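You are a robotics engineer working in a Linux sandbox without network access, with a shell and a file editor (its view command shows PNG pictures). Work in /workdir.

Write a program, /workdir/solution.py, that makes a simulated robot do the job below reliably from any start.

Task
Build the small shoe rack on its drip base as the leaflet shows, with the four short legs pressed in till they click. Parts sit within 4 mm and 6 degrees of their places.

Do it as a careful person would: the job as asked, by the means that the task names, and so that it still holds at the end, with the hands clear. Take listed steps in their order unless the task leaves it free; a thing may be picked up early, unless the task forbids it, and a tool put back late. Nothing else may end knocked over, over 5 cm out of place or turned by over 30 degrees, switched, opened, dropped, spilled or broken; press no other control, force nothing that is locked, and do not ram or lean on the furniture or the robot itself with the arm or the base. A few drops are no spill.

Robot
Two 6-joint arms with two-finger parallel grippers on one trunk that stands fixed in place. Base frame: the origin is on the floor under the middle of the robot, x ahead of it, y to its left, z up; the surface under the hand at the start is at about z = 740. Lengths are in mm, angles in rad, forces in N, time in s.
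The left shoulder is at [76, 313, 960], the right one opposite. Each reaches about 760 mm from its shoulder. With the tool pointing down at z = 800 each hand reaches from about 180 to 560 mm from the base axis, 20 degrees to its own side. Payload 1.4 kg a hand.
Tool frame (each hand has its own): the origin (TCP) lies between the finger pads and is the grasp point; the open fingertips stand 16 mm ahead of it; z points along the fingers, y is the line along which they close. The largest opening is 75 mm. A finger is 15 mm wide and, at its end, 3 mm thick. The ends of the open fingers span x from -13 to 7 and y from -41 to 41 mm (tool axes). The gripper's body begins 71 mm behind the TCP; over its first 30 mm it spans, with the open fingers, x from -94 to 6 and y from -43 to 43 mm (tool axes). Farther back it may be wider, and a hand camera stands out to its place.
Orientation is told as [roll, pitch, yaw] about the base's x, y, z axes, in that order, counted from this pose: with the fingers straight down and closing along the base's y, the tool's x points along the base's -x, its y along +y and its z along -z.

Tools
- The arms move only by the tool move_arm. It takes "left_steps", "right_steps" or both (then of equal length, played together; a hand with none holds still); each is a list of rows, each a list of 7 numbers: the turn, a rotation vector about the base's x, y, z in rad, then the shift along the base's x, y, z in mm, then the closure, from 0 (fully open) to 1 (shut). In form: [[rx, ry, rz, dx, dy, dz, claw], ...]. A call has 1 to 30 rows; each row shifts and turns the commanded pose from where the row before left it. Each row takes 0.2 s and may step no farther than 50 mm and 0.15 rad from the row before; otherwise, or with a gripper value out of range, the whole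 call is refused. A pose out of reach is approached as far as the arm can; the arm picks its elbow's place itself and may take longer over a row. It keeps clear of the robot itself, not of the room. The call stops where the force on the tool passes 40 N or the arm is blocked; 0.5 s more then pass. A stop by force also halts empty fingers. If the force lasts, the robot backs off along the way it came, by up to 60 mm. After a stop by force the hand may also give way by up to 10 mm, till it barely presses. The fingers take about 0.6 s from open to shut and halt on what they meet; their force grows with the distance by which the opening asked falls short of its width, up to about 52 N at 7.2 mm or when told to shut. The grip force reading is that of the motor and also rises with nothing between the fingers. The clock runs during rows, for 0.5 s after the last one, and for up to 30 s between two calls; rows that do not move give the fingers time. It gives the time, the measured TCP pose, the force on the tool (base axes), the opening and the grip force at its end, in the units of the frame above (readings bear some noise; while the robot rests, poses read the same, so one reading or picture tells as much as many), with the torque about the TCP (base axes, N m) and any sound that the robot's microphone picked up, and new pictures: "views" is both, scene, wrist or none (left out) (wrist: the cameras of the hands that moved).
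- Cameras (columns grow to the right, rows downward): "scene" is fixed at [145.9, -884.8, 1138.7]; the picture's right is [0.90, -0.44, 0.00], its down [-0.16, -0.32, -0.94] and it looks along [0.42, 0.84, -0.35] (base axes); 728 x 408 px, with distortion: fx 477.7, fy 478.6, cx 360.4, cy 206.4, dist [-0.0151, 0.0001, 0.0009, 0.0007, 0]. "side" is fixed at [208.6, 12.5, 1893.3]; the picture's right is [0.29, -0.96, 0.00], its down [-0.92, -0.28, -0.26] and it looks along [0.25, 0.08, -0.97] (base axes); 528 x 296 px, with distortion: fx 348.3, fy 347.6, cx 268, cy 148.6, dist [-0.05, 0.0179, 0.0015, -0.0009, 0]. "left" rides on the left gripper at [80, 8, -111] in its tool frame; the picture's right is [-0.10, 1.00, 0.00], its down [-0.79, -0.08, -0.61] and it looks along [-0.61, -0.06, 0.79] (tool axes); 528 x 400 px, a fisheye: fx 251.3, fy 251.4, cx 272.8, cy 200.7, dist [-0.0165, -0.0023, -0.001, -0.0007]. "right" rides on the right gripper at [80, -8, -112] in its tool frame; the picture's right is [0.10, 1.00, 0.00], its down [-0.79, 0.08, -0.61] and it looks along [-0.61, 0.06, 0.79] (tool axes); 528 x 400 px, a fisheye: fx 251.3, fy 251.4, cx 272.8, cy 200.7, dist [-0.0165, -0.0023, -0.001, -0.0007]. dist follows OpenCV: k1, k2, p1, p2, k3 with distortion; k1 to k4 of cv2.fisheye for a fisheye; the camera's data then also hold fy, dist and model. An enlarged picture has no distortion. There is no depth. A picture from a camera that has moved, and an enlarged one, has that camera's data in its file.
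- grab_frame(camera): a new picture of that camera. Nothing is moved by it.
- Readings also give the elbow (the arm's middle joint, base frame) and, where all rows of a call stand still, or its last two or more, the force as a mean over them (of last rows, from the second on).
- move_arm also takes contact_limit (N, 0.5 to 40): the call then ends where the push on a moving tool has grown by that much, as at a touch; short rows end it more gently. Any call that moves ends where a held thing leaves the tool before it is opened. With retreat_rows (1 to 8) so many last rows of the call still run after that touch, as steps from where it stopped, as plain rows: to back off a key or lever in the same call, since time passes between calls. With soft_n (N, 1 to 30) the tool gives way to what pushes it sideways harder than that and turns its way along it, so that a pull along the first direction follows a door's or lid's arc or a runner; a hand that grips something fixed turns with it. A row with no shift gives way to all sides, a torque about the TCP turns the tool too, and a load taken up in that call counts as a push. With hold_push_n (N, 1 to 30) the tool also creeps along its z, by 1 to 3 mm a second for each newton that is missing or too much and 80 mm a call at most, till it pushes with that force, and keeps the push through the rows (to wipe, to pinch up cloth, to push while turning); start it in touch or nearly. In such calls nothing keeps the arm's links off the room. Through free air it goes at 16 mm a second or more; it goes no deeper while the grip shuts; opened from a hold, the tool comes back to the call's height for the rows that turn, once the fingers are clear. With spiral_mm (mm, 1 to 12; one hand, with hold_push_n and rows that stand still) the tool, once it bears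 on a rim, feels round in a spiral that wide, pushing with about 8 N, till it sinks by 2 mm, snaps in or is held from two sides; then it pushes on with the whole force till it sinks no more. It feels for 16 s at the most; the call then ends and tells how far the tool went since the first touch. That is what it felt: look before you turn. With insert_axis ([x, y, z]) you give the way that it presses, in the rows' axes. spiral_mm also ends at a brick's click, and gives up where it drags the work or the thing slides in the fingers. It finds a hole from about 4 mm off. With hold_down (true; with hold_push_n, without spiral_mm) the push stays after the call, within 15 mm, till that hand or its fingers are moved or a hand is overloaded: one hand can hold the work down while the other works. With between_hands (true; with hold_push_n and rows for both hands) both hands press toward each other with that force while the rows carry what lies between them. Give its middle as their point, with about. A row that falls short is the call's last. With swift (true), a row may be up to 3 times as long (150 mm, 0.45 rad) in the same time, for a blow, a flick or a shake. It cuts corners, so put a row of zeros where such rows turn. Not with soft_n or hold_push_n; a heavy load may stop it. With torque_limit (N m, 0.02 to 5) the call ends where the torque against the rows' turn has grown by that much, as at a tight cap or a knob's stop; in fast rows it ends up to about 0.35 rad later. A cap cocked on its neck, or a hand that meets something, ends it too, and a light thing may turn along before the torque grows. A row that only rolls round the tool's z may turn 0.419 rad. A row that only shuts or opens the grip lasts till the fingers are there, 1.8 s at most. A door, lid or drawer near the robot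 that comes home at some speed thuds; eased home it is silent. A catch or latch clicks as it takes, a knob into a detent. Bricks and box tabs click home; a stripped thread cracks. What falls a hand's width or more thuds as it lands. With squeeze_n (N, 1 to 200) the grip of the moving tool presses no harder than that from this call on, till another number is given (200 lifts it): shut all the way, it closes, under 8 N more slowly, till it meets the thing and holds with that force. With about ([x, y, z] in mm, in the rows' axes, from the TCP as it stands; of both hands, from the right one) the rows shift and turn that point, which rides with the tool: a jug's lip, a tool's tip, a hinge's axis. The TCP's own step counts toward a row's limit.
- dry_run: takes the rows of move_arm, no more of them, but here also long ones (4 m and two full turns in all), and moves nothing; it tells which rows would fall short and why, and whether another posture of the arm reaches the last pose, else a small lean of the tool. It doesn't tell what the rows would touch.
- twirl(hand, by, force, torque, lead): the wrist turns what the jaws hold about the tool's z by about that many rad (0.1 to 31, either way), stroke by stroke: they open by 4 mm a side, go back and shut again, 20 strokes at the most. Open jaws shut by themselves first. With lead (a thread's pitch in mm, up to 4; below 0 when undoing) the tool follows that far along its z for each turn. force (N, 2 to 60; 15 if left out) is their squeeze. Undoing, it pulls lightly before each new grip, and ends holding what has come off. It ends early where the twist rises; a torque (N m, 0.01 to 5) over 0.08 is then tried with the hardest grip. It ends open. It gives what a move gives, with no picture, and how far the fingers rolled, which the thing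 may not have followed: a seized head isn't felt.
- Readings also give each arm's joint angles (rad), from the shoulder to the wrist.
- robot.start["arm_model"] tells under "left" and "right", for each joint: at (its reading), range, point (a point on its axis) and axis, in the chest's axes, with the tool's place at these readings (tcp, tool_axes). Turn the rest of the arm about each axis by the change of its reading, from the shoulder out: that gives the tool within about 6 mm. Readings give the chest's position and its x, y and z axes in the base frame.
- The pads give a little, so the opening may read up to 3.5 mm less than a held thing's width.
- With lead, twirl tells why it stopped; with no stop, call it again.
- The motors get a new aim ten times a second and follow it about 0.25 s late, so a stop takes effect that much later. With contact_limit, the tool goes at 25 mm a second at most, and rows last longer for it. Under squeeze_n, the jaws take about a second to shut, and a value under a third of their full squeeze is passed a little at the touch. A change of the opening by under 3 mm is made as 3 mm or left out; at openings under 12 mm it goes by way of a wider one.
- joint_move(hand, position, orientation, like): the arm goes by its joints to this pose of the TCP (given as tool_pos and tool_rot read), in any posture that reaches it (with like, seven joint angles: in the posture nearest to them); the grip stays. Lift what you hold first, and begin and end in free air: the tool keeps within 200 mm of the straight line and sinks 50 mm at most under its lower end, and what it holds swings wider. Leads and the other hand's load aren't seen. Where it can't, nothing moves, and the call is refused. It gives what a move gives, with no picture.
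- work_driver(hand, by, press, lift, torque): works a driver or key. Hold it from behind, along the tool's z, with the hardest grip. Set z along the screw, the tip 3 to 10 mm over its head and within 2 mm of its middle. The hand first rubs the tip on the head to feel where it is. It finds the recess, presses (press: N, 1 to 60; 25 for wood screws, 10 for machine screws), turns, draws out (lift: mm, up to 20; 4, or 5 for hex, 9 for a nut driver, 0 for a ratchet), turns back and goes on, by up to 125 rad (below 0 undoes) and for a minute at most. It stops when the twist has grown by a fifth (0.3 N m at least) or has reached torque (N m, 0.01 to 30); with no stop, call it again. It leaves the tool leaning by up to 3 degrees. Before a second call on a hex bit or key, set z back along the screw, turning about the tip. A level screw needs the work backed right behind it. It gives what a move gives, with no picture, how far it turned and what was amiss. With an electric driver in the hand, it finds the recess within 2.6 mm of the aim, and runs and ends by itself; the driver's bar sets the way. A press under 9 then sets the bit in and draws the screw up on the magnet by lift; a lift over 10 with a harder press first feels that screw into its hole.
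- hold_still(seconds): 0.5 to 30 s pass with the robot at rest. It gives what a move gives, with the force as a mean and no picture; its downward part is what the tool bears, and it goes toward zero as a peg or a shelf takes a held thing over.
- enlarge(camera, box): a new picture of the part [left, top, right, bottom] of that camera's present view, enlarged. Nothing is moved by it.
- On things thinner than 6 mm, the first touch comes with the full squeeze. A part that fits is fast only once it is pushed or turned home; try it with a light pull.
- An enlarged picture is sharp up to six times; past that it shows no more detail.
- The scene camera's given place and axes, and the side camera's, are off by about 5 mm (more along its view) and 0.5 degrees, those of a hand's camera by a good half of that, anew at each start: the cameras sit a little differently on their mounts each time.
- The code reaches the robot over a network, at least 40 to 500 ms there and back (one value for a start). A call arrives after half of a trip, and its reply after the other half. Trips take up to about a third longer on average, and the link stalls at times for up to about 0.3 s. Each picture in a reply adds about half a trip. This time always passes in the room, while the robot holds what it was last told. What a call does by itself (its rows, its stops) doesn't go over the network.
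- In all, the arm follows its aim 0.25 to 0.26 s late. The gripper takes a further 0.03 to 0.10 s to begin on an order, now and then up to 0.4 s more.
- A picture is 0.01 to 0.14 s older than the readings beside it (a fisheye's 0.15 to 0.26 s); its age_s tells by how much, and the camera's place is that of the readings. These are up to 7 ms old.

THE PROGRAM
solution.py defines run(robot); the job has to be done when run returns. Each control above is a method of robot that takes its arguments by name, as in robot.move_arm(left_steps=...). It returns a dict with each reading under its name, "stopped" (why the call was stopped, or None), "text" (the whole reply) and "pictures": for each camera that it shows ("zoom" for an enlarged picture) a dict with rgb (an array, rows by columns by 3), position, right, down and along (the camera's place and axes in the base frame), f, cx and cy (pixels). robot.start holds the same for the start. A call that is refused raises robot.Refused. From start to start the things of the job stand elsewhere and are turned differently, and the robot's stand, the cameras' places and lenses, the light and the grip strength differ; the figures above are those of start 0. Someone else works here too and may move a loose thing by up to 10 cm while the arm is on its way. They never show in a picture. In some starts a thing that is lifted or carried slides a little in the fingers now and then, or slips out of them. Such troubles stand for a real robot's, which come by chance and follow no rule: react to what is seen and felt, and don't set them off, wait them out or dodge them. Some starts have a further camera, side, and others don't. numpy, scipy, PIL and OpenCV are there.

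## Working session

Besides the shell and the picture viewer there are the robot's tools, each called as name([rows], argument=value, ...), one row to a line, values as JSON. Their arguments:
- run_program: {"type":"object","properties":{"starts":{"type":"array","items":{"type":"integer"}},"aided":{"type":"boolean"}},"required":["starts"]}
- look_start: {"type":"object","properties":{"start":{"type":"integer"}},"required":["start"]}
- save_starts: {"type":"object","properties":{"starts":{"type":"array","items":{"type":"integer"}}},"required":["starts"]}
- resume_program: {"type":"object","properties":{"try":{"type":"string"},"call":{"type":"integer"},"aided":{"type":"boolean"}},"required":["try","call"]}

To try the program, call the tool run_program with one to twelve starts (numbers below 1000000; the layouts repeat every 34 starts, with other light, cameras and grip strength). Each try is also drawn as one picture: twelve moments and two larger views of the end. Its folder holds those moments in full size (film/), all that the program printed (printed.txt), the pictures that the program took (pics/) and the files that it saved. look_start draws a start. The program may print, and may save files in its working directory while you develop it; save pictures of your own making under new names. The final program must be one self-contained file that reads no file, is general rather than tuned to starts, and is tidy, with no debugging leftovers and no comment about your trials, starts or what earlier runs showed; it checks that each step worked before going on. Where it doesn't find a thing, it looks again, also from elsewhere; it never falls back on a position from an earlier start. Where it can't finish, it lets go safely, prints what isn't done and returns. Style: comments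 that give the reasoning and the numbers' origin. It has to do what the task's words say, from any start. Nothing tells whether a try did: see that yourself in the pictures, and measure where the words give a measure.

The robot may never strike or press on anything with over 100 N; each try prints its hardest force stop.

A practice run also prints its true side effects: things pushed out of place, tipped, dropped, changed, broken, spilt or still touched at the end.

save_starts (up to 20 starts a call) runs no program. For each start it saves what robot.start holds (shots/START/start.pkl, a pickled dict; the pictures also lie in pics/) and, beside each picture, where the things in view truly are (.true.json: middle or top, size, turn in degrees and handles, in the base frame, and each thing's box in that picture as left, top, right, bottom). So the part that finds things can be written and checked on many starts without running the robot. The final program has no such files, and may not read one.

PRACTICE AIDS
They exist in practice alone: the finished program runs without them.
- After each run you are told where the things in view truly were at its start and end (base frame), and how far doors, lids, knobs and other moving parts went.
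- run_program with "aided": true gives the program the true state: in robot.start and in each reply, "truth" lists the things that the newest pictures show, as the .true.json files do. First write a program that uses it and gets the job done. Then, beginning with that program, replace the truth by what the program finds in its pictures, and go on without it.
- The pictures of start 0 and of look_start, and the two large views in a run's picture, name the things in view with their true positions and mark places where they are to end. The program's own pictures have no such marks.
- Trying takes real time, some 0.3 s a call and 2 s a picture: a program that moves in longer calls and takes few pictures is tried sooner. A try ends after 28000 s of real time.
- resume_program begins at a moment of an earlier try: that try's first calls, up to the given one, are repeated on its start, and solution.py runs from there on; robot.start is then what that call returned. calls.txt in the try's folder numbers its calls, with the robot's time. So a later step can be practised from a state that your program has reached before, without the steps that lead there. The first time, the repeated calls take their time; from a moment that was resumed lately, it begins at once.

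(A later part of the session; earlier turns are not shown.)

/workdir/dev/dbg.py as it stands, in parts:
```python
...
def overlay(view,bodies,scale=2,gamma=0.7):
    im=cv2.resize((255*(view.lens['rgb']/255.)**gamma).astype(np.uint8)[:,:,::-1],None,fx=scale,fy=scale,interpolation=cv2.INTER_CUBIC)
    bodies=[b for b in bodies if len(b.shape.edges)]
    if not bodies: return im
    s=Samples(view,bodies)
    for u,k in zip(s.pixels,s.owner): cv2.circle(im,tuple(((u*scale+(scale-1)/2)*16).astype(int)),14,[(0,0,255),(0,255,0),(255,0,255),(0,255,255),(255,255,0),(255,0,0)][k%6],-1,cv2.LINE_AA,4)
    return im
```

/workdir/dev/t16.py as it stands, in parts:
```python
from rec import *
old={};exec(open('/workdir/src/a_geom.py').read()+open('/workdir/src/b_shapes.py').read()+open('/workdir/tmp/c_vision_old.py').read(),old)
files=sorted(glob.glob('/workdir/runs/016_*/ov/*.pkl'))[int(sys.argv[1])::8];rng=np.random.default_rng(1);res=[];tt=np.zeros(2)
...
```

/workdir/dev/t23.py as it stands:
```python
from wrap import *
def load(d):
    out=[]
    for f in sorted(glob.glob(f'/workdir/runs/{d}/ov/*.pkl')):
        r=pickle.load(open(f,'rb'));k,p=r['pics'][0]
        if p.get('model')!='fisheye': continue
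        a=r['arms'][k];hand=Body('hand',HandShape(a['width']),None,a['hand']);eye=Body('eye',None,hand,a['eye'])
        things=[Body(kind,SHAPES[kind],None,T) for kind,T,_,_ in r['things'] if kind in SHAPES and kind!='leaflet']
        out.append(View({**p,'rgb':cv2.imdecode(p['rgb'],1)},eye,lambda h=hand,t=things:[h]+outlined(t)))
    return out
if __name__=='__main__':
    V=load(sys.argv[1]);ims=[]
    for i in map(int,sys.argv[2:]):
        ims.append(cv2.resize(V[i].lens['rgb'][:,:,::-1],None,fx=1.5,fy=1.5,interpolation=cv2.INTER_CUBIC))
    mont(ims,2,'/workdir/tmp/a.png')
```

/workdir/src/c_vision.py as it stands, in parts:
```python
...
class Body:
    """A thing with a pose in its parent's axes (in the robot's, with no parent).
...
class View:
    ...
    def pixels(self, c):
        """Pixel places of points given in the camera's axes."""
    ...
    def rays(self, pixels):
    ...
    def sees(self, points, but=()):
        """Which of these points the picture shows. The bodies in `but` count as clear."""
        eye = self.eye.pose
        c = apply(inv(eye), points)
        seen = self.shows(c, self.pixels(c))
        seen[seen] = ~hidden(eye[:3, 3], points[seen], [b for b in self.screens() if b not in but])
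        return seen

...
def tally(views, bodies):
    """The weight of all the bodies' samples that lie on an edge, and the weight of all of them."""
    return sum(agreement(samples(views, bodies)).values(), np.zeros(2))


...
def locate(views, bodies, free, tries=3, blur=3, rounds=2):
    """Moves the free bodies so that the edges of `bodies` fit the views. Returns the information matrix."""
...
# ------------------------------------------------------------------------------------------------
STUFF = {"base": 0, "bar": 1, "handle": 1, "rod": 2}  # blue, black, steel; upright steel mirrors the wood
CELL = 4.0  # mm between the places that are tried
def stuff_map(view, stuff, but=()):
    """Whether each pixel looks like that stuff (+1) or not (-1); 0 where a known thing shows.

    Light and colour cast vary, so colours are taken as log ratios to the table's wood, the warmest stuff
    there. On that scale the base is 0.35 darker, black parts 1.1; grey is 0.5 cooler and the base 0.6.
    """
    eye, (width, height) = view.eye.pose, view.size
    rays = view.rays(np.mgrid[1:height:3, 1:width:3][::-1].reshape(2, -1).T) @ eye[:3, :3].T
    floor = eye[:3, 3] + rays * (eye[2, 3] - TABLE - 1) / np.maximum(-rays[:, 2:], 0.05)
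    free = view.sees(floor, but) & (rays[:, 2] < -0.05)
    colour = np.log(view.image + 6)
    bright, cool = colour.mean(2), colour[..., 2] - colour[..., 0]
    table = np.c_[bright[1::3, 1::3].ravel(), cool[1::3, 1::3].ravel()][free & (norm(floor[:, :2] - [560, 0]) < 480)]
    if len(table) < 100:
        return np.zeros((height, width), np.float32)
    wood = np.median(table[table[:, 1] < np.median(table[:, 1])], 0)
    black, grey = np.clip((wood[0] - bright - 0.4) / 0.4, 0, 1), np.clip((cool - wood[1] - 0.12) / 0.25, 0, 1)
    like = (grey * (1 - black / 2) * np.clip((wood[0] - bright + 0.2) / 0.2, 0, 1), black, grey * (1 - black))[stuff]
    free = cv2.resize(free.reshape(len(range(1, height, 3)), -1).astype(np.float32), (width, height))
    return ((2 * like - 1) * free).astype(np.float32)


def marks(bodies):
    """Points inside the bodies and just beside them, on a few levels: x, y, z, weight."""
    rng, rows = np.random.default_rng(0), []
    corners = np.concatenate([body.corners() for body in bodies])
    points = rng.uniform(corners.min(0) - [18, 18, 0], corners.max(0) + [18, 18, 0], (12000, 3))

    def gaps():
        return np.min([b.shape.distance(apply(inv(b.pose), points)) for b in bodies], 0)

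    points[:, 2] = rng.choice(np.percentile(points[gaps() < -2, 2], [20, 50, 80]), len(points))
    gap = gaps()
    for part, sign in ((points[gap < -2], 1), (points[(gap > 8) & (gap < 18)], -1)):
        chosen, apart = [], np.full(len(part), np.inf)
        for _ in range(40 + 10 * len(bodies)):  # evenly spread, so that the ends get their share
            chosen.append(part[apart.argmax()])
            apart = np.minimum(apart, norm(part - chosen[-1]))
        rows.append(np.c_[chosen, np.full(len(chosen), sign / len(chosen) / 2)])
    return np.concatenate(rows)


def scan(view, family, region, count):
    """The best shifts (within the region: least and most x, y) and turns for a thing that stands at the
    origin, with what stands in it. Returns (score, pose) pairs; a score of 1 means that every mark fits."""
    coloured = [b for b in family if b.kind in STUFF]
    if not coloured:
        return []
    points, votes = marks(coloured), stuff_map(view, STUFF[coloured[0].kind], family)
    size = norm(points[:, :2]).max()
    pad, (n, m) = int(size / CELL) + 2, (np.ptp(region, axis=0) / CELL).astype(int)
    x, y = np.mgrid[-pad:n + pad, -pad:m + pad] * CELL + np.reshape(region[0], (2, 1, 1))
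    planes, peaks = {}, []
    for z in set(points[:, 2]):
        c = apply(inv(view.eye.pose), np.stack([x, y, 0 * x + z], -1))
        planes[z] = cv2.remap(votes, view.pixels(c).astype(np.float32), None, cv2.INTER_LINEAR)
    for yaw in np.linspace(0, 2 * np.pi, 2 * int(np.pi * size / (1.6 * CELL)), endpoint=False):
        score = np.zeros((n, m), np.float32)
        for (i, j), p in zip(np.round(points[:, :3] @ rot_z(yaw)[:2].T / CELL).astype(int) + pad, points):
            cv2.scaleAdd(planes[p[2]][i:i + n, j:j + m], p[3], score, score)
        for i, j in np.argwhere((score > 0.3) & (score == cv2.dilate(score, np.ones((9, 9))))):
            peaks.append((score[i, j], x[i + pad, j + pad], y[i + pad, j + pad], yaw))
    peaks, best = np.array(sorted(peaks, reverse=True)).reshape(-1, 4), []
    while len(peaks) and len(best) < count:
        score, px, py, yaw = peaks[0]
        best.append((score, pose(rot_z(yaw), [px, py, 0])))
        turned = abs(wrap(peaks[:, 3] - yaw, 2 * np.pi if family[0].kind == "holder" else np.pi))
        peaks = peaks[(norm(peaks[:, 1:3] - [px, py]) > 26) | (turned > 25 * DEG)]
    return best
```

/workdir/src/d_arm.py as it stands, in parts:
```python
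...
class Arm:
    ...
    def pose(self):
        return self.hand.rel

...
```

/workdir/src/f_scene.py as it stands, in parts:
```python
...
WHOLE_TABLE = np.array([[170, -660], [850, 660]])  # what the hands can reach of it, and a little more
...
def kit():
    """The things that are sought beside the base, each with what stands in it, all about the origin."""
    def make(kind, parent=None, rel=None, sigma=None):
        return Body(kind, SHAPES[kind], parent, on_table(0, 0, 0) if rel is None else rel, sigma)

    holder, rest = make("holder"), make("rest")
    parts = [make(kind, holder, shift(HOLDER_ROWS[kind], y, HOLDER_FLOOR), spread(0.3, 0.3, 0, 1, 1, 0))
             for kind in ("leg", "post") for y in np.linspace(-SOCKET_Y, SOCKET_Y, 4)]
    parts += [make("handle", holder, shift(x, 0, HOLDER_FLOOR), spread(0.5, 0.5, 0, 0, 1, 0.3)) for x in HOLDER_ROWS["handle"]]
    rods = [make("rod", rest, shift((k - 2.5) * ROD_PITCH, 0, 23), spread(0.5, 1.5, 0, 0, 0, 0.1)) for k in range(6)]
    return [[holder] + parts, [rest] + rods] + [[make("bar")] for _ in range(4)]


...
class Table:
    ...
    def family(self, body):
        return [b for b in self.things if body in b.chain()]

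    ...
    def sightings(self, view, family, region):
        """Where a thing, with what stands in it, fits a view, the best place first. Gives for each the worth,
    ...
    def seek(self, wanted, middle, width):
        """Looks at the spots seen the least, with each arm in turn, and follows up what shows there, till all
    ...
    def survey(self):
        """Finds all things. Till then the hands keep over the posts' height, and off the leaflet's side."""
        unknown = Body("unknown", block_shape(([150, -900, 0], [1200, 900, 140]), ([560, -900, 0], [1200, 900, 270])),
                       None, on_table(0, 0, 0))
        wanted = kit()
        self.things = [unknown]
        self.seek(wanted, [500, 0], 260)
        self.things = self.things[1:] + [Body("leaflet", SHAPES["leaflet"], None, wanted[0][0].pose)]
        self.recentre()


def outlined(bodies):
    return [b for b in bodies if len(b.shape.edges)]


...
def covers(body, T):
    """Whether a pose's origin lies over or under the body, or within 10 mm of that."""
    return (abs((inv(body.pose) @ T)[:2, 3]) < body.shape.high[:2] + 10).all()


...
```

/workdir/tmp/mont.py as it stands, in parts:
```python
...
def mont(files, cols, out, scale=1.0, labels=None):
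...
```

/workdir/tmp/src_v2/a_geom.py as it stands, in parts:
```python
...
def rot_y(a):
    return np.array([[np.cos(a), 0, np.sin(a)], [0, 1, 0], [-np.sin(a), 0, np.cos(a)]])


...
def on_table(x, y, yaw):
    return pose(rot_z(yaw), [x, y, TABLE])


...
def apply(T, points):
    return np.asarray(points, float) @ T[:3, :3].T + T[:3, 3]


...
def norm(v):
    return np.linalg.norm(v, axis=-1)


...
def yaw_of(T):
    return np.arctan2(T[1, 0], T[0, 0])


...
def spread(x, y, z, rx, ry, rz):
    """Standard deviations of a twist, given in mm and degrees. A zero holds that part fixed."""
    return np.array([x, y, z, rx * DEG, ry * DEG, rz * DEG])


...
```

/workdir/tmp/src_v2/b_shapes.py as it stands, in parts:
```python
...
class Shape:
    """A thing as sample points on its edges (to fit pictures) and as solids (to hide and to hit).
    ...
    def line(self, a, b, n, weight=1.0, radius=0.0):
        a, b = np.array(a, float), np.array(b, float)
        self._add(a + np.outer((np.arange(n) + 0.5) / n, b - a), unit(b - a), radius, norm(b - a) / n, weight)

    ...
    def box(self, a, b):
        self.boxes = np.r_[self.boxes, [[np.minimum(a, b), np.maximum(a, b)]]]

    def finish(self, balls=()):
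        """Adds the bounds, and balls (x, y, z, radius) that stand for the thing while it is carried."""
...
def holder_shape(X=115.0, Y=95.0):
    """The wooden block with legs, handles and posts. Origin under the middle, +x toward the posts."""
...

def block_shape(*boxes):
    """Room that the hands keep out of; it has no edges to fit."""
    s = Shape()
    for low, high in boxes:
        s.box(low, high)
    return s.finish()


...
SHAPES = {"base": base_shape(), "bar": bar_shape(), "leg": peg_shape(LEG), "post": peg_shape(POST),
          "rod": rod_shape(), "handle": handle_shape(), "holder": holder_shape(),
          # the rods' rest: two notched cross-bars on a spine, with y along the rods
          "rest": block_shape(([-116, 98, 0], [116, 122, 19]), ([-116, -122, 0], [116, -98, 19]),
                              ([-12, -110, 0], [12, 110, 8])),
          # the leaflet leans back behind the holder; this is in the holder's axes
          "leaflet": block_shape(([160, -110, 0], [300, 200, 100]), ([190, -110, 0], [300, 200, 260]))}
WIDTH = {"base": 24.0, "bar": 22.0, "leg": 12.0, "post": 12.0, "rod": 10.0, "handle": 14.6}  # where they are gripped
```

View /workdir/tmp/a.png

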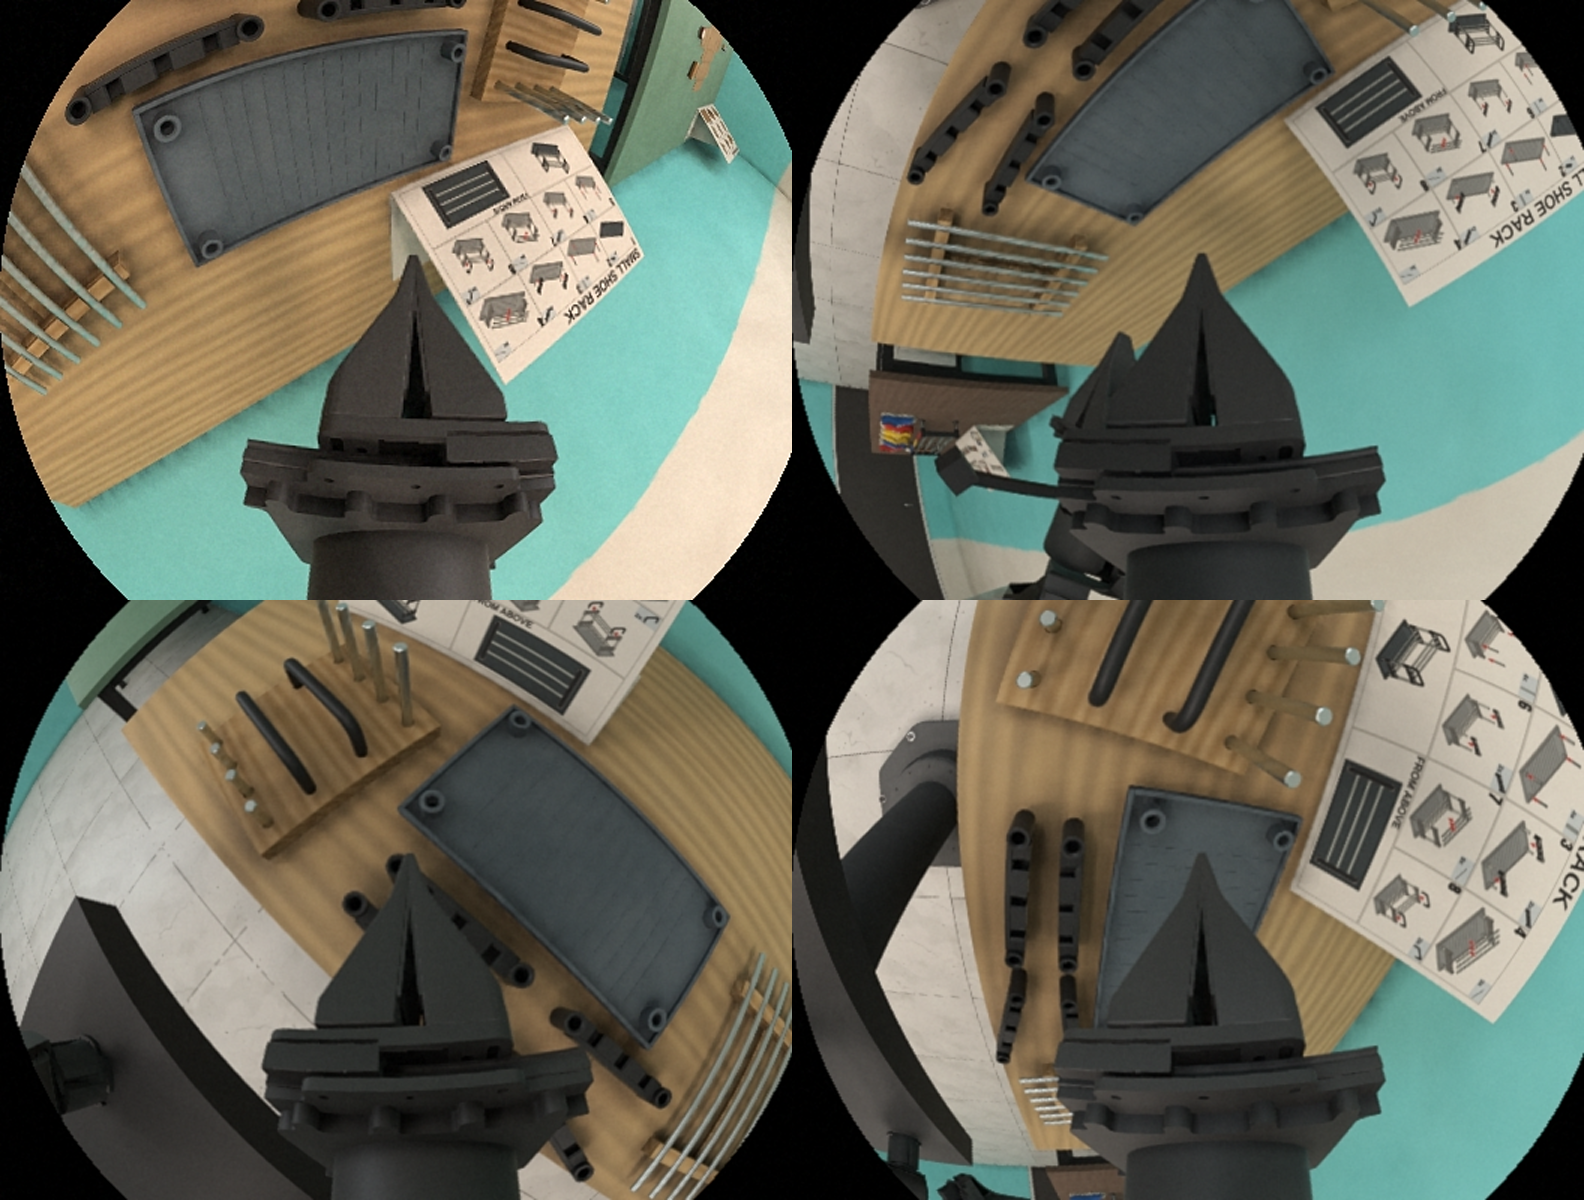

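```bash
cd /workdir && cat > dev/t24.py <<'EOF'
from t23 import *
from scipy.optimize import least_squares
V=load('023_start26')
obs=[(1,0,0,dict(BR=(391,196),BL=(568,125),TL=(646,255),TR=(505,383),dBR=(423,189),dBL=(491,160),dTL=(510,190),dTR=(445,226),F=(392,283))),
(2,792,0,dict(BR=(1285,121),TR=(1410,306),dBR=(1315,110),dBL=(1388,57),dTL=(1421,96),dTR=(1346,148))),
(4,0,600,dict(BR=(590,745),dBR=(560,715),dBL=(477,660),dTL=(497,617),dTR=(587,672))),
(6,792,600,dict(BR=(1292,889),TR=(1493,1022),dBR=(1308,872),dBL=(1345,760),dTL=(1401,778),dTR=(1357,891)))]
def res(x):
    W,H,lean,z0,y1,y2,s1,s2,f=x[:9];up=np.array([np.sin(lean),0,np.cos(lean)]);P=lambda y,s:np.array([0,y,z0])+s*up
    C=dict(BR=P(-W/2,0),BL=P(W/2,0),TL=P(W/2,H),TR=P(-W/2,H),dBR=P(y1,s1),dBL=P(y2,s1),dTL=P(y2,s2),dTR=P(y1,s2),F=[f,-W/2,1]);T=on_table(*x[9:]);r=[]
    for i,ox,oy,o in obs:
        for k,(u,v) in o.items(): r.append(V[i].pixels(apply(inv(V[i].eye.pose)@T,[C[k]]))[0]-(np.array([u-ox,v-oy])+.5)/1.5+.5)
    return np.ravel(r)
r=least_squares(res,[400,290,.5,0,-180,-50,20,90,150,670,380,0]);print(r.x,r.x[2]/DEG,np.abs(r.fun).max(),r.fun.std())
EOF
export OMP_NUM_THREADS=1 OPENBLAS_NUM_THREADS=1; python3 dev/t24.py; python3 dev/t23.py 023_start8 0 1 4 7
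```

```text
[ 419.56  296.08    0.52   13.72 -166.31  -35.34   11.38   74.66  208.63  657.67  414.51    0.05] 29.794922512661167 4.581633737071314 1.3085559223829846
```

View /workdir/tmp/a.png

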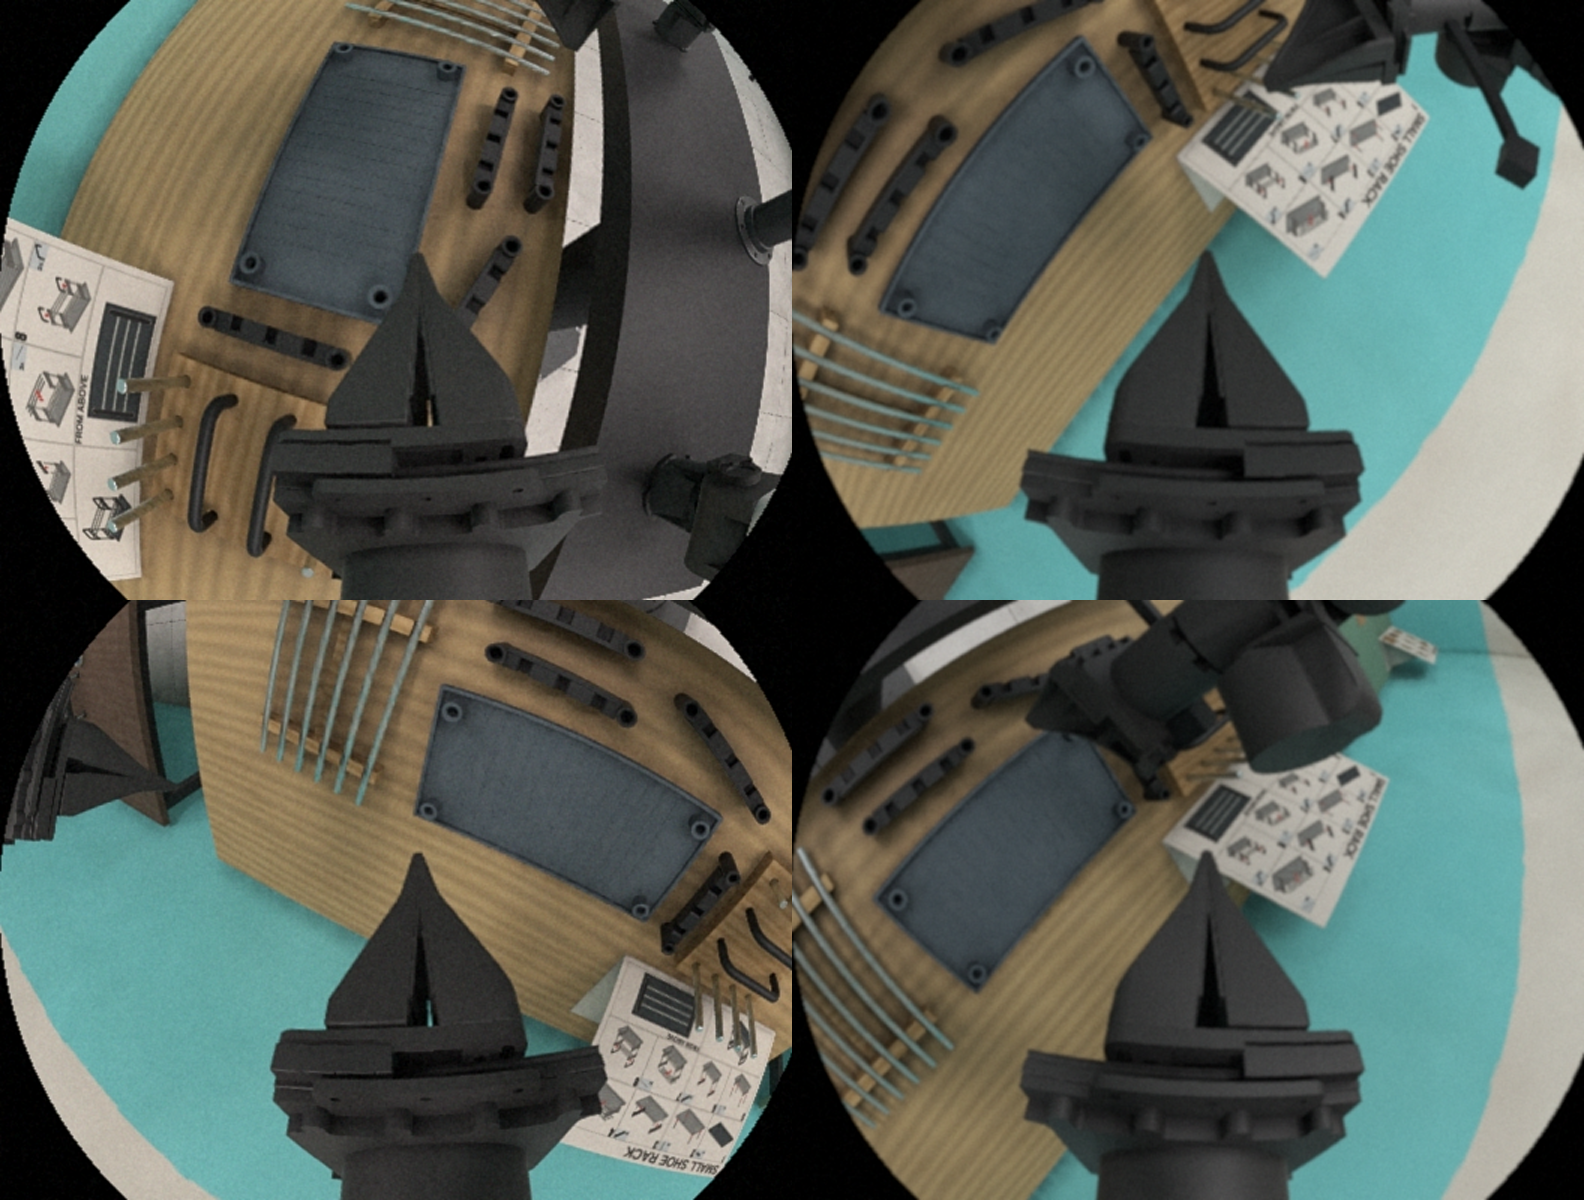

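```bash
cd /workdir && cp -r src tmp/src_v3 && python3 - <<'EOF'
import re
p='src/b_shapes.py';s=open(p).read()
s=s.replace('''def block_shape(*boxes):''','''def leaflet_shape(left=311.0, right=-109.0, low=-43.0, high=254.0, panel=(65.5, 31.6), lean=30 * DEG, height=50.0):
    """The A3 card that leans back on its foot. The origin lies under the middle of its dark picture, and
    -x is its front. Its marks (see `marks`) are that picture and the white around it."""
    s, (w, h) = Shape(), panel

    def at(y, up):
        return np.array([up * np.sin(lean), y, height + up * np.cos(lean)])

    for corners, n in (([(left, low), (right, low), (right, high), (left, high)], 30), ([(w, -h), (-w, -h), (-w, h), (w, h)], 14)):
        for a, b in zip(corners, corners[1:] + corners[:1]):
            s.line(at(*a), at(*b), n, 0.6)
    for up in np.arange(low, high, 33):
        s.box(at(left, up) * [1, 1, 0] + [4, 0, 0], at(right, up + 33) * [0, 1, 1] + [200, 0, 0] - 28 * EZ)
    dark = [at(y, up) for y in np.linspace(9 - w, w - 9, 8) for up in (6 - h, 0.25 * h, h - 6)]
    white = [at(y, up) for y in np.linspace(-w, w, 12) for up in (-h - 6, h + 24)]
    white += [at(k * y, up) for k in (-1, 1) for y in (w + 10, w + 24) for up in (6 - h, 0.25 * h, h - 6)]
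    s.marks = np.r_[np.c_[dark, [-0.5 / len(dark)] * len(dark)], np.c_[white, [0.5 / len(white)] * len(white)]]
    return s.finish()


def block_shape(*boxes):''')
s=s.replace('''                              ([-12, -110, 0], [12, 110, 8])),
          # the leaflet leans back behind the holder; this is in the holder's axes
          "leaflet": block_shape(([160, -110, 0], [300, 200, 100]), ([190, -110, 0], [300, 200, 260]))}''','''                              ([-12, -110, 0], [12, 110, 8]))}''')
s=s.replace('''"holder": holder_shape(),''','''"holder": holder_shape(), "leaflet": leaflet_shape(),''')
open(p,'w').write(s)
EOF
cat > dev/t25.py <<'EOF'
from t23 import *
from scipy.optimize import minimize
runs={'023_start26':(679,314,0.05),'023_start8':(640,340,0.0)}
L={};VV={}
for d,g in runs.items():
    V=load(d);b=Body('leaflet',SHAPES['leaflet'],None,on_table(*g),spread(15,15,0,0,0,3))
    good=[v for v in V if v.sees(apply(b.pose,b.shape.edges[:,:3])).mean()>0.3]
    locate(good,[b],[b],tries=5,blur=6);L[d]=b;VV[d]=good
    print(d,b.pose[:2,3],yaw_of(b.pose)/DEG,[ (tally([v],[b]).round()).tolist() for v in good])
mont([overlay(v,[L[d]],1) for d in runs for v in VV[d][:6]],4,'/workdir/tmp/a.png',0.75)
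EOF
export OMP_NUM_THREADS=1 OPENBLAS_NUM_THREADS=1; python3 dev/t25.py
```

```text
023_start26 [681.51 315.25] 2.269957954375818 [[52.0, 77.0], [50.0, 66.0], [37.0, 54.0], [18.0, 28.0], [51.0, 66.0], [41.0, 67.0], [35.0, 51.0], [49.0, 59.0], [15.0, 49.0]]
023_start8 [629.84 326.92] 0.11605889271951879 [[41.0, 54.0], [54.0, 76.0], [29.0, 40.0], [20.0, 30.0], [26.0, 45.0], [32.0, 62.0], [40.0, 68.0], [49.0, 67.0], [34.0, 42.0], [56.0, 76.0], [43.0, 56.0]]
```

View /workdir/tmp/a.png

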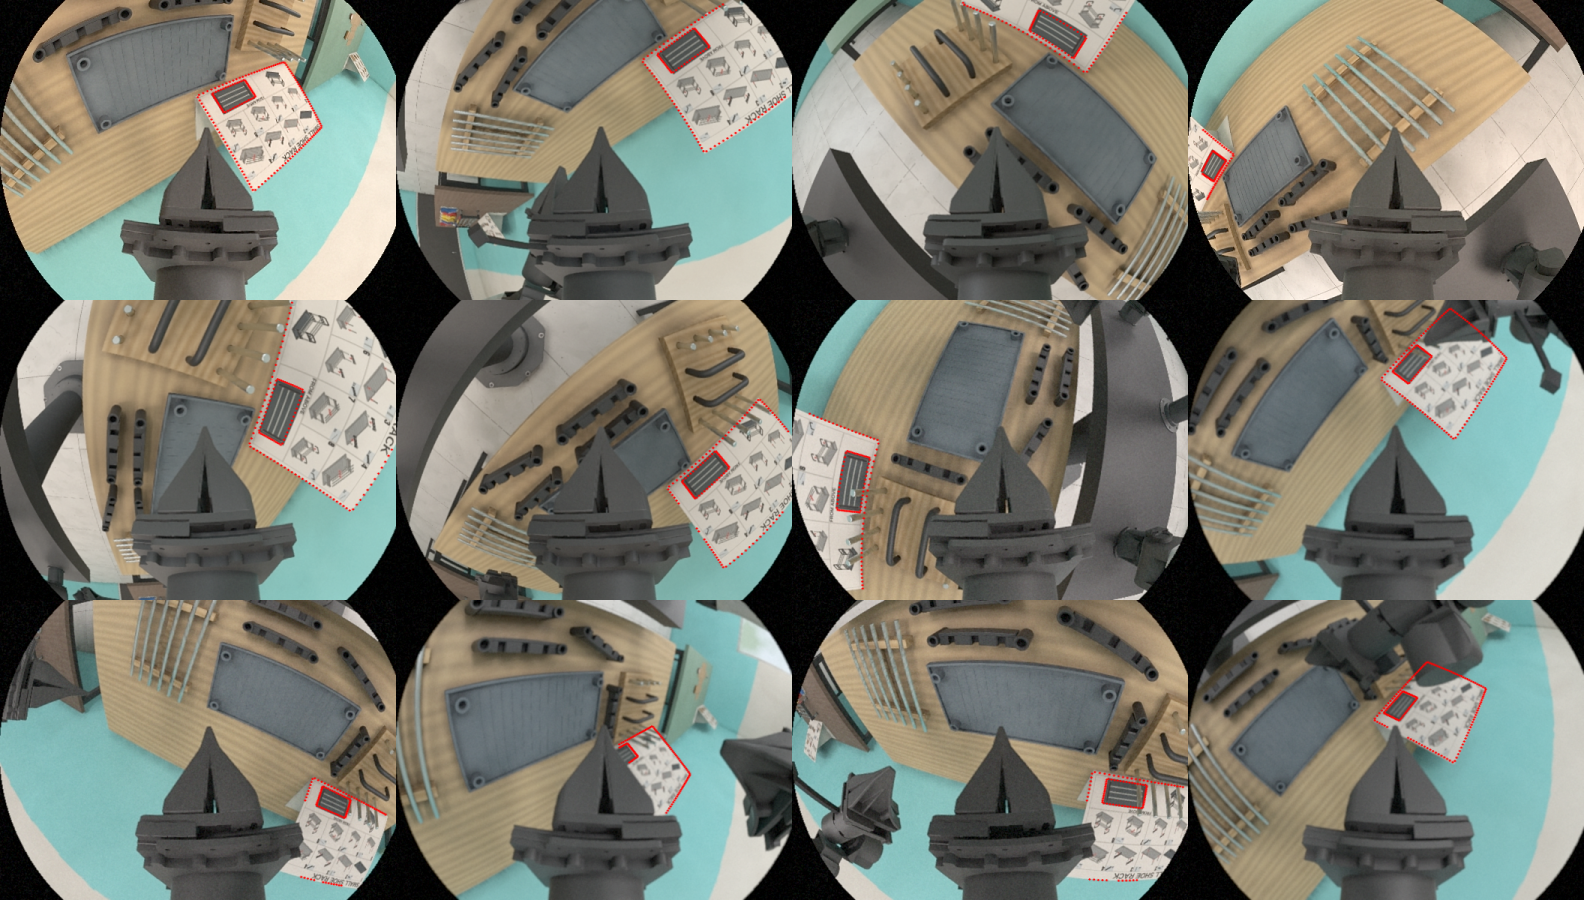

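```bash
cd /workdir && python3 - <<'EOF'
import re
p='src/b_shapes.py';s=open(p).read()
a=s.index('def leaflet_shape');b=s.index('def block_shape')
s=s[:a]+'''def card_shape(left=311.0, right=-109.0, low=-43.0, high=254.0, w=65.5, h=31.6):
    """The leaflet's A3 card, facing -x. The origin is the middle of its dark picture, 2 w wide and 2 h high."""
    s = Shape()
    s.box([0, right, low], [10, left, high])
    for y, z, n in (((left, right), (low, high), 30), ((w, -w), (-h, h), 14)):
        for k in (0, 1):
            s.line([0, y[k], z[0]], [0, y[k], z[1]], n, 0.6)
            s.line([0, y[0], z[k]], [0, y[1], z[k]], n, 0.6)
    return s.finish()


'''+s[b:]
s=s.replace('''"leaflet": leaflet_shape(),''','''"card": card_shape(),
          "leaflet": block_shape(([-18, -109, 0], [190, 311, 8])),  # the foot on which the card leans back''')
open(p,'w').write(s)

p='src/c_vision.py';s=open(p).read()
s=s.replace('''STUFF = {"base": 0, "bar": 1, "handle": 1, "rod": 2}  # blue, black, steel; upright steel mirrors the wood''',
'''STUFF = {"base": 0, "bar": 1, "handle": 1, "rod": 2, "card": 3}  # blue, black, steel, white; upright steel mirrors wood''')
s=s.replace('''    like = (grey * (1 - black / 2) * np.clip((wood[0] - bright + 0.2) / 0.2, 0, 1), black, grey * (1 - black))[stuff]''',
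'''    dim = np.clip((wood[0] - bright + 0.2) / 0.2, 0, 1)
    like = (grey * (1 - black / 2) * dim, black, grey * (1 - black), np.minimum(2 * grey, 1) * (1 - black))[stuff]''')
s=s.replace('''    rng, rows = np.random.default_rng(0), []
    corners = np.concatenate([body.corners() for body in bodies])''','''    if bodies[0].kind == "card":  # the white around its dark picture, and that picture
        white = [[0, y, z] for y in range(-66, 67, 12) for z in (-38, 56)]
        white += [[0, y, z] for y in (-90, -76, 76, 90) for z in (-25, 8, 25)]
        dark = [[0, y, z] for y in range(-56, 57, 16) for z in (-25, 8, 25)]
        return np.concatenate([np.c_[apply(bodies[0].pose, part), np.full(len(part), sign / len(part) / 2)]
                               for part, sign in ((white, 1), (dark, -1))])
    rng, rows = np.random.default_rng(0), []
    corners = np.concatenate([body.corners() for body in bodies])''')
s=s.replace('''2 * np.pi if family[0].kind == "holder" else np.pi))''','''2 * np.pi if family[0].kind in ("holder", "leaflet") else np.pi))''')
open(p,'w').write(s)

p='src/f_scene.py';s=open(p).read()
s=s.replace('''    holder, rest = make("holder"), make("rest")''','''    holder, rest, leaflet = make("holder"), make("rest"), make("leaflet")''')
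s=s.replace('''    return [[holder] + parts, [rest] + rods] + [[make("bar")] for _ in range(4)]''','''    card = make("card", leaflet, pose(rot_y(30 * DEG), [0, 0, 50]))
    return [[holder] + parts, [rest] + rods, [leaflet, card]] + [[make("bar")] for _ in range(4)]''')
s=s.replace('''        wanted = kit()
        self.things = [unknown]
        self.seek(wanted, [500, 0], 260)
        self.things = self.things[1:] + [Body("leaflet", SHAPES["leaflet"], None, wanted[0][0].pose)]
''','''        self.things = [unknown]
        self.seek(kit(), [500, 0], 260)
        self.things.remove(unknown)
''')
s=s.replace('''    return (abs((inv(body.pose) @ T)[:2, 3]) < body.shape.high[:2] + 10).all()''','''    place = (inv(body.pose) @ T)[:2, 3]
    return ((place > body.shape.low[:2] - 10) & (place < body.shape.high[:2] + 10)).all()''')
open(p,'w').write(s)
EOF
cat > dev/t26.py <<'EOF'
from t23 import *
import hooks
Table.note_find=lambda *a:0
class J(Table):
    def __init__(s): s.things=[]
for d in sys.argv[1:]:
    V=load(d);job=J();fam=kit()[2];row=[]
    for v in V[:9]:
        old=v.screens;v.screens=lambda o=old:o()+outlined(job.things)
        f=job.sightings(v,fam,WHOLE_TABLE)
        row.append(' '.join(f'{w:.2f}/{c:.2f}{"*" if ok else ""}{T[:2,3].round()}{yaw_of(T)/DEG:.0f}' for w,c,ok,T in f[:2]) or '-')
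    print(d,*row,sep='\n    ')
EOF
export OMP_NUM_THREADS=1 OPENBLAS_NUM_THREADS=1; time python3 dev/t26.py 023_start{26,8,6,31,0,21}
```

```text
023_start26
    0.76/0.71[ 434. -229.]-81 0.75/0.71[ 499. -219.]-82
    0.93/0.54*[681. 310.]3 0.60/0.53[ 523. -170.]-82
    0.94/0.77*[681. 316.]2
    -
    0.59/0.53[821. 152.]-7
    0.60/0.53[533. 332.]88
    -
    -
    -
023_start8
    0.67/0.53[545. 423.]-2 0.64/0.57[760. 149.]3
    0.70/0.59*[ 375. -285.]-101
    0.65/0.53[243. -89.]179
    0.70/0.57[ 246. -240.]-101 0.68/0.58[ 314. -253.]-101
    0.78/0.58*[630. 326.]-0
    -
    -
    0.75/0.51*[633. 325.]-2 0.55/0.47[ 365. -223.]78
    -
023_start6
    0.69/0.58[ 520. -295.]-90 0.66/0.57[ 566. -295.]-91
    -
    0.68/0.61[ 500. -496.]-89 0.68/0.61*[ 594. -483.]-98
    -
    0.84/0.55*[773. 144.]-3 0.61/0.53[814. -42.]-7
    0.73/0.54*[ 603. -249.]91 0.64/0.53[ 556. -437.]91
    -
    -
023_start31
    0.69/0.59[ 333. -267.]-91 0.68/0.56*[817. -19.]-1
    0.93/0.61*[763. 240.]-4 0.56/0.49[678. 331.]-16
    0.77/0.62*[ 504. -305.]-91 0.69/0.67[ 512. -268.]-92
    0.69/0.63[801. -11.]-4 0.68/0.64[ 356. -374.]-90
    0.72/0.61[802.  62.]-0 0.69/0.57[656. 416.]9
    -
    0.71/0.52[742. 250.]-5
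    -
023_start0
    -
    -
    0.67/0.53[746.  82.]1 0.62/0.55[782.  76.]6
    -
    0.81/0.57*[745. 245.]4 0.60/0.59[ 578. -425.]-99
    -
    0.56/0.45[787.  97.]-113
    -
    0.71/0.59[ 397. -307.]-101 0.71/0.62[ 429. -314.]-101
023_start21
    0.71/0.53*[775. -22.]0 0.59/0.55[799. -15.]29
    0.82/0.68*[ 532. -360.]-73 0.80/0.73*[ 461. -415.]-72
    0.58/0.47[296. 449.]0
    -
    0.89/0.61*[776. 152.]4 0.60/0.54[833.  14.]-101
    0.66/0.54[ 528. -428.]-74
    -
real	0m15.723s
user	0m15.472s
sys	0m0.203s
```

```bash
cd /workdir && cat > dev/t27.py <<'EOF'
from t23 import *
G={'023_start26':(681,315,2.3),'023_start8':(630,327,0),'023_start6':(773,144,-3),'023_start31':(763,240,-4),'023_start0':(745,245,4),'023_start21':(776,152,4)}
ims=[]
for d,g in G.items():
    V=load(d);fam=kit()[2];fam[0].put(None,on_table(g[0],g[1],g[2]*DEG),NEW);n=0
    for v in V:
        P=marks([fam[1]]);seen=v.sees(P[:,:3])
        if seen.mean()<0.7: continue
        u=v.pixels(apply(inv(v.eye.pose),P[seen,:3])).round().astype(int);col=np.log(v.image+6);br,co=col.mean(2),col[...,2]-col[...,0]
        eye=v.eye.pose;w,h=v.size;rays=v.rays(np.mgrid[1:h:3,1:w:3][::-1].reshape(2,-1).T)@eye[:3,:3].T;floor=eye[:3,3]+rays*(eye[2,3]-TABLE-1)/np.maximum(-rays[:,2:],.05)
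        free=v.sees(floor)&(rays[:,2]<-.05);t=np.c_[br[1::3,1::3].ravel(),co[1::3,1::3].ravel()][free&(norm(floor[:,:2]-[560,0])<480)];wood=np.median(t[t[:,1]<np.median(t[:,1])],0)
        wh=P[seen,3]>0;B,C=br[u[:,1],u[:,0]]-wood[0],co[u[:,1],u[:,0]]-wood[1]
        print(d,'white',np.percentile(B[wh],[20,50,80]),np.percentile(C[wh],[20,50,80]),'dark',np.percentile(B[~wh],[20,50,80]),np.percentile(C[~wh],[50]))
        n+=1
        if n==2:
            im=overlay(v,fam,1)
            for x,k in zip(u,wh): cv2.circle(im,tuple(x.tolist()),1,(0,255,0) if k else (255,0,255),-1)
            ims.append(im)
        if n>2: break
mont(ims,3,'/workdir/tmp/a.png')
EOF
export OMP_NUM_THREADS=1 OPENBLAS_NUM_THREADS=1; python3 dev/t27.py
```

```text
023_start26 white [0.35 0.46 0.54] [0.39 0.39 0.4 ] dark [-0.61 -0.59 -0.56] [0.53]
023_start26 white [0.22 0.4  0.47] [0.37 0.4  0.4 ] dark [-0.75 -0.69 -0.65] [0.53]
023_start26 white [0.38 0.5  0.54] [0.39 0.4  0.41] dark [-0.63 -0.55 -0.43] [0.52]
023_start8 white [0.33 0.57 0.64] [0.34 0.35 0.37] dark [-0.67 -0.5  -0.46] [0.51]
023_start8 white [0.18 0.52 0.61] [0.36 0.37 0.38] dark [-0.63 -0.49 -0.42] [0.51]
023_start8 white [0.21 0.46 0.55] [0.34 0.36 0.38] dark [-0.77 -0.65 -0.56] [0.5]
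023_start6 white [0.35 0.48 0.5 ] [0.36 0.37 0.38] dark [-0.64 -0.59 -0.58] [0.51]
023_start6 white [0.23 0.32 0.4 ] [0.72 0.93 0.93] dark [0.24 0.29 0.48] [0.92]
023_start6 white [0.05 0.31 0.48] [0.39 0.41 0.43] dark [-0.6  -0.48  0.18] [0.53]
023_start31 white [0.34 0.45 0.48] [0.35 0.36 0.37] dark [-0.7  -0.65 -0.61] [0.49]
023_start31 white [0.31 0.5  0.54] [0.36 0.37 0.38] dark [-0.63 -0.57 -0.52] [0.48]
023_start31 white [0.35 0.44 0.59] [0.4  0.41 0.43] dark [-0.53 -0.49 -0.45] [0.54]
023_start0 white [0.34 0.52 0.56] [0.36 0.37 0.38] dark [-0.57 -0.51 -0.49] [0.51]
023_start0 white [0.28 0.31 0.51] [0.36 0.36 0.38] dark [-0.63 -0.6  -0.57] [0.5]
023_start0 white [0.27 0.41 0.53] [0.36 0.38 0.39] dark [-0.68 -0.61 -0.56] [0.52]
023_start21 white [0.34 0.43 0.51] [0.37 0.38 0.39] dark [-0.62 -0.6  -0.53] [0.49]
023_start21 white [0.35 0.47 0.51] [0.37 0.38 0.39] dark [-0.65 -0.61 -0.59] [0.52]
023_start21 white [0.35 0.44 0.51] [0.39 0.39 0.4 ] dark [-0.6  -0.58 -0.52] [0.49]
```

View /workdir/tmp/a.png

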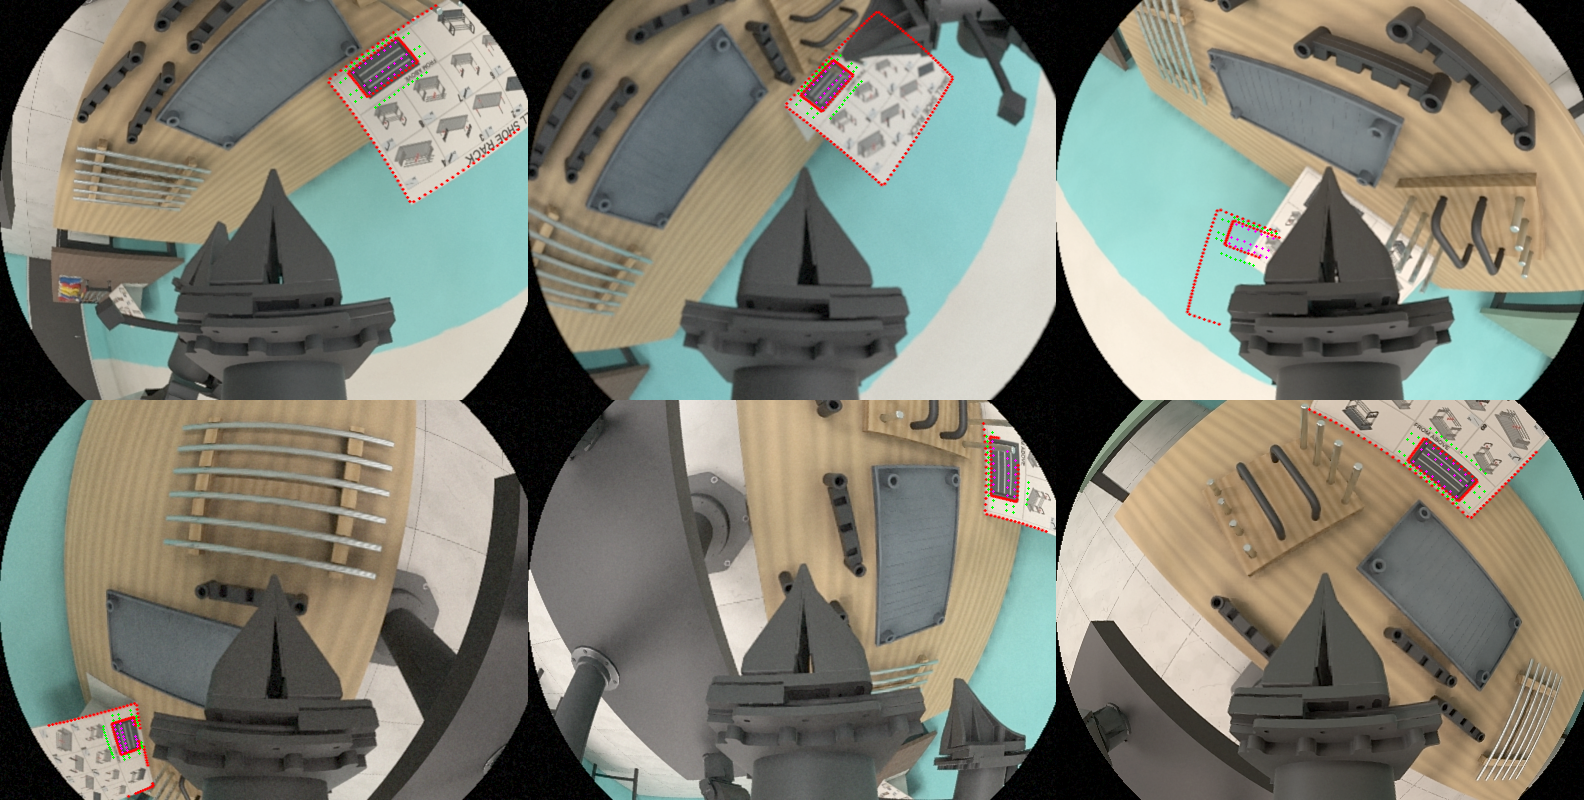

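```bash
cd /workdir && python3 - <<'EOF'
p='src/c_vision.py';s=open(p).read()
s=s.replace('''    dim = np.clip((wood[0] - bright + 0.2) / 0.2, 0, 1)
    like = (grey * (1 - black / 2) * dim, black, grey * (1 - black), np.minimum(2 * grey, 1) * (1 - black))[stuff]''',
'''    dim, light = np.clip((wood[0] - bright + 0.2) / 0.2, 0, 1), np.clip((bright - wood[0]) / 0.3, -1, 1)
    like = (grey * (1 - black / 2) * dim, black, grey * (1 - black), (1 + grey * light) / 2)[stuff]''')
s=s.replace('''On that scale the base is 0.35 darker, black parts 1.1; grey is 0.5 cooler and the base 0.6.''','''On that scale paper is 0.4 brighter, the base 0.35 darker and black parts 1.1; grey is 0.4 to 0.5
    cooler and the base 0.6.''')
open(p,'w').write(s)
EOF
export OMP_NUM_THREADS=1 OPENBLAS_NUM_THREADS=1; time python3 dev/t26.py 023_start{26,8,6,31,0,21,10,13,17,19,2,32} | tr -s ' ' | tr '\n' '|' | sed 's/|023/\n023/g'
```

```text
023_start26| 0.59/0.46[ 180. -353.]2| 1.11/0.98*[681. 310.]3 0.81/0.54*[663. 300.]1| 1.01/0.93*[681. 316.]2 0.73/0.57[654. 316.]2| -| 0.97/0.99*[683. 314.]2 0.73/0.50*[667. 313.]-1| 0.91/0.91*[681. 310.]3| 1.06/0.99*[681. 316.]2| -| 1.09/0.98*[675. 313.]2
023_start8| 0.94/0.88*[630. 328.]0 0.61/0.49[633. 335.]-22| 0.97/0.88*[627. 327.]-0 0.71/0.53[595. 319.]-0| 0.59/0.47[246. -22.]176| -| 0.90/0.89*[630. 326.]-0 0.60/0.52[629. 297.]113| 0.62/0.44[605. 484.]-20 0.56/0.53[621. 346.]-24| 0.96/0.90*[625. 328.]-0 0.64/0.55[632. 352.]-24| 0.89/0.87*[633. 325.]-2| -
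023_start6| -| 0.90/0.47*[773. 138.]-4| 0.55/0.36[ 376. -168.]178| -| 1.01/0.98*[772. 144.]-3 0.74/0.54*[756. 151.]-5| -| 0.54/0.34[437. 505.]154| 1.00/0.85*[757. 115.]-5 0.62/0.64[769. 143.]-32
023_start31| 0.59/0.40[174. 122.]97| 1.07/0.95*[762. 240.]-4 0.60/0.55[767. 226.]129| 0.84/0.57*[762. 243.]-4 0.58/0.45[766. 204.]97| 0.93/0.84*[760. 237.]-4 0.64/0.56[ 261. -190.]179| 0.98/0.97*[758. 248.]-3 0.61/0.55[767. 256.]-31| -| 0.88/0.94[742. 250.]-5| -
023_start0| -| 1.04/0.99*[744. 241.]3| 0.88/0.72*[743. 245.]3| -| 0.96/0.93*[745. 245.]3 0.76/0.55*[715. 250.]3| 0.64/0.45[ 279. -126.]0| 0.94/0.95*[746. 246.]3 0.65/0.53[730. 246.]-1| -| 0.55/0.37[ 664. -675.]-89 0.54/0.37[188. 44.]-0
023_start21| -| 0.90/0.64*[776. 148.]3 0.55/0.41[741. 141.]1| 0.62/0.45[255. 442.]180| 1.02/0.96*[776. 142.]3| 1.04/0.99*[776. 152.]4| 1.09/0.99*[775. 144.]3 0.69/0.56*[741. 124.]1| 1.01/0.98*[763. 129.]1
023_start10| 0.82/0.59*[728. 111.]-5 0.56/0.39[172. 393.]-2| 1.09/0.99*[728. 109.]-5 0.76/0.57*[711. 98.]-5| -| -| 1.05/1.00*[730. 111.]-4| 0.95/0.98*[733. 108.]-5| 1.00/1.00*[729. 110.]-4 0.68/0.53[713. 122.]-5| 1.03/0.97*[726. 102.]-4 0.55/0.43[723. 84.]129| -
023_start13| 0.80/0.52*[725. 117.]-1 0.57/0.41[ 402. -339.]-123| 1.09/0.97*[725. 114.]-1| 0.57/0.37[384. -10.]-179 0.55/0.36[ 323. -122.]176| -| -| 0.89/0.73*[725. 108.]-0| 1.03/0.98*[728. 117.]-1| 0.94/0.98*[703. 162.]2| -
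023_start17| 1.01/0.96*[728. 272.]0 0.71/0.56*[252. -12.]-2| 1.10/0.95*[727. 267.]-1 0.78/0.53*[709. 259.]-2| 0.88/0.61*[729. 277.]0| -| -| -| 0.51/0.33[195. 41.]158
023_start19| 0.79/0.46*[625. 213.]-4| 0.99/0.68*[630. 199.]-6| 0.57/0.38[ 244. -186.]-2| 0.95/0.88*[628. 195.]-7| 0.99/0.98*[635. 218.]-5 0.63/0.45[604. 213.]174| 1.13/0.99*[628. 196.]-7 0.83/0.55*[612. 187.]-8| 0.85/0.62*[633. 216.]-6 0.56/0.53[643. 207.]-164| -| -
023_start2| 0.95/0.84*[671. 132.]2| 1.11/0.98*[672. 125.]1| 0.97/0.95*[672. 135.]2 0.69/0.56[657. 142.]1| -| 1.03/0.90*[673. 135.]2 0.71/0.75[671. 147.]-139| 1.05/0.98*[670. 128.]2 0.77/0.56*[652. 120.]-0| 1.01/0.94*[667. 132.]2 0.68/0.66[649. 138.]-23| 1.07/0.97*[672. 127.]1| 1.03/0.93*[670. 131.]1 0.80/0.58*[653. 130.]-1
023_start32| -| -| 0.95/0.90*[702. 206.]-1| 1.06/0.95*[701. 196.]-1 0.55/0.52[710. 175.]130| 0.97/0.92*[701. 204.]-1| 0.57/0.39[ 248. -313.]-0| 0.59/0.38[250. -2.]-0| -|
real	0m28.779s
user	0m28.530s
sys	0m0.244s
```

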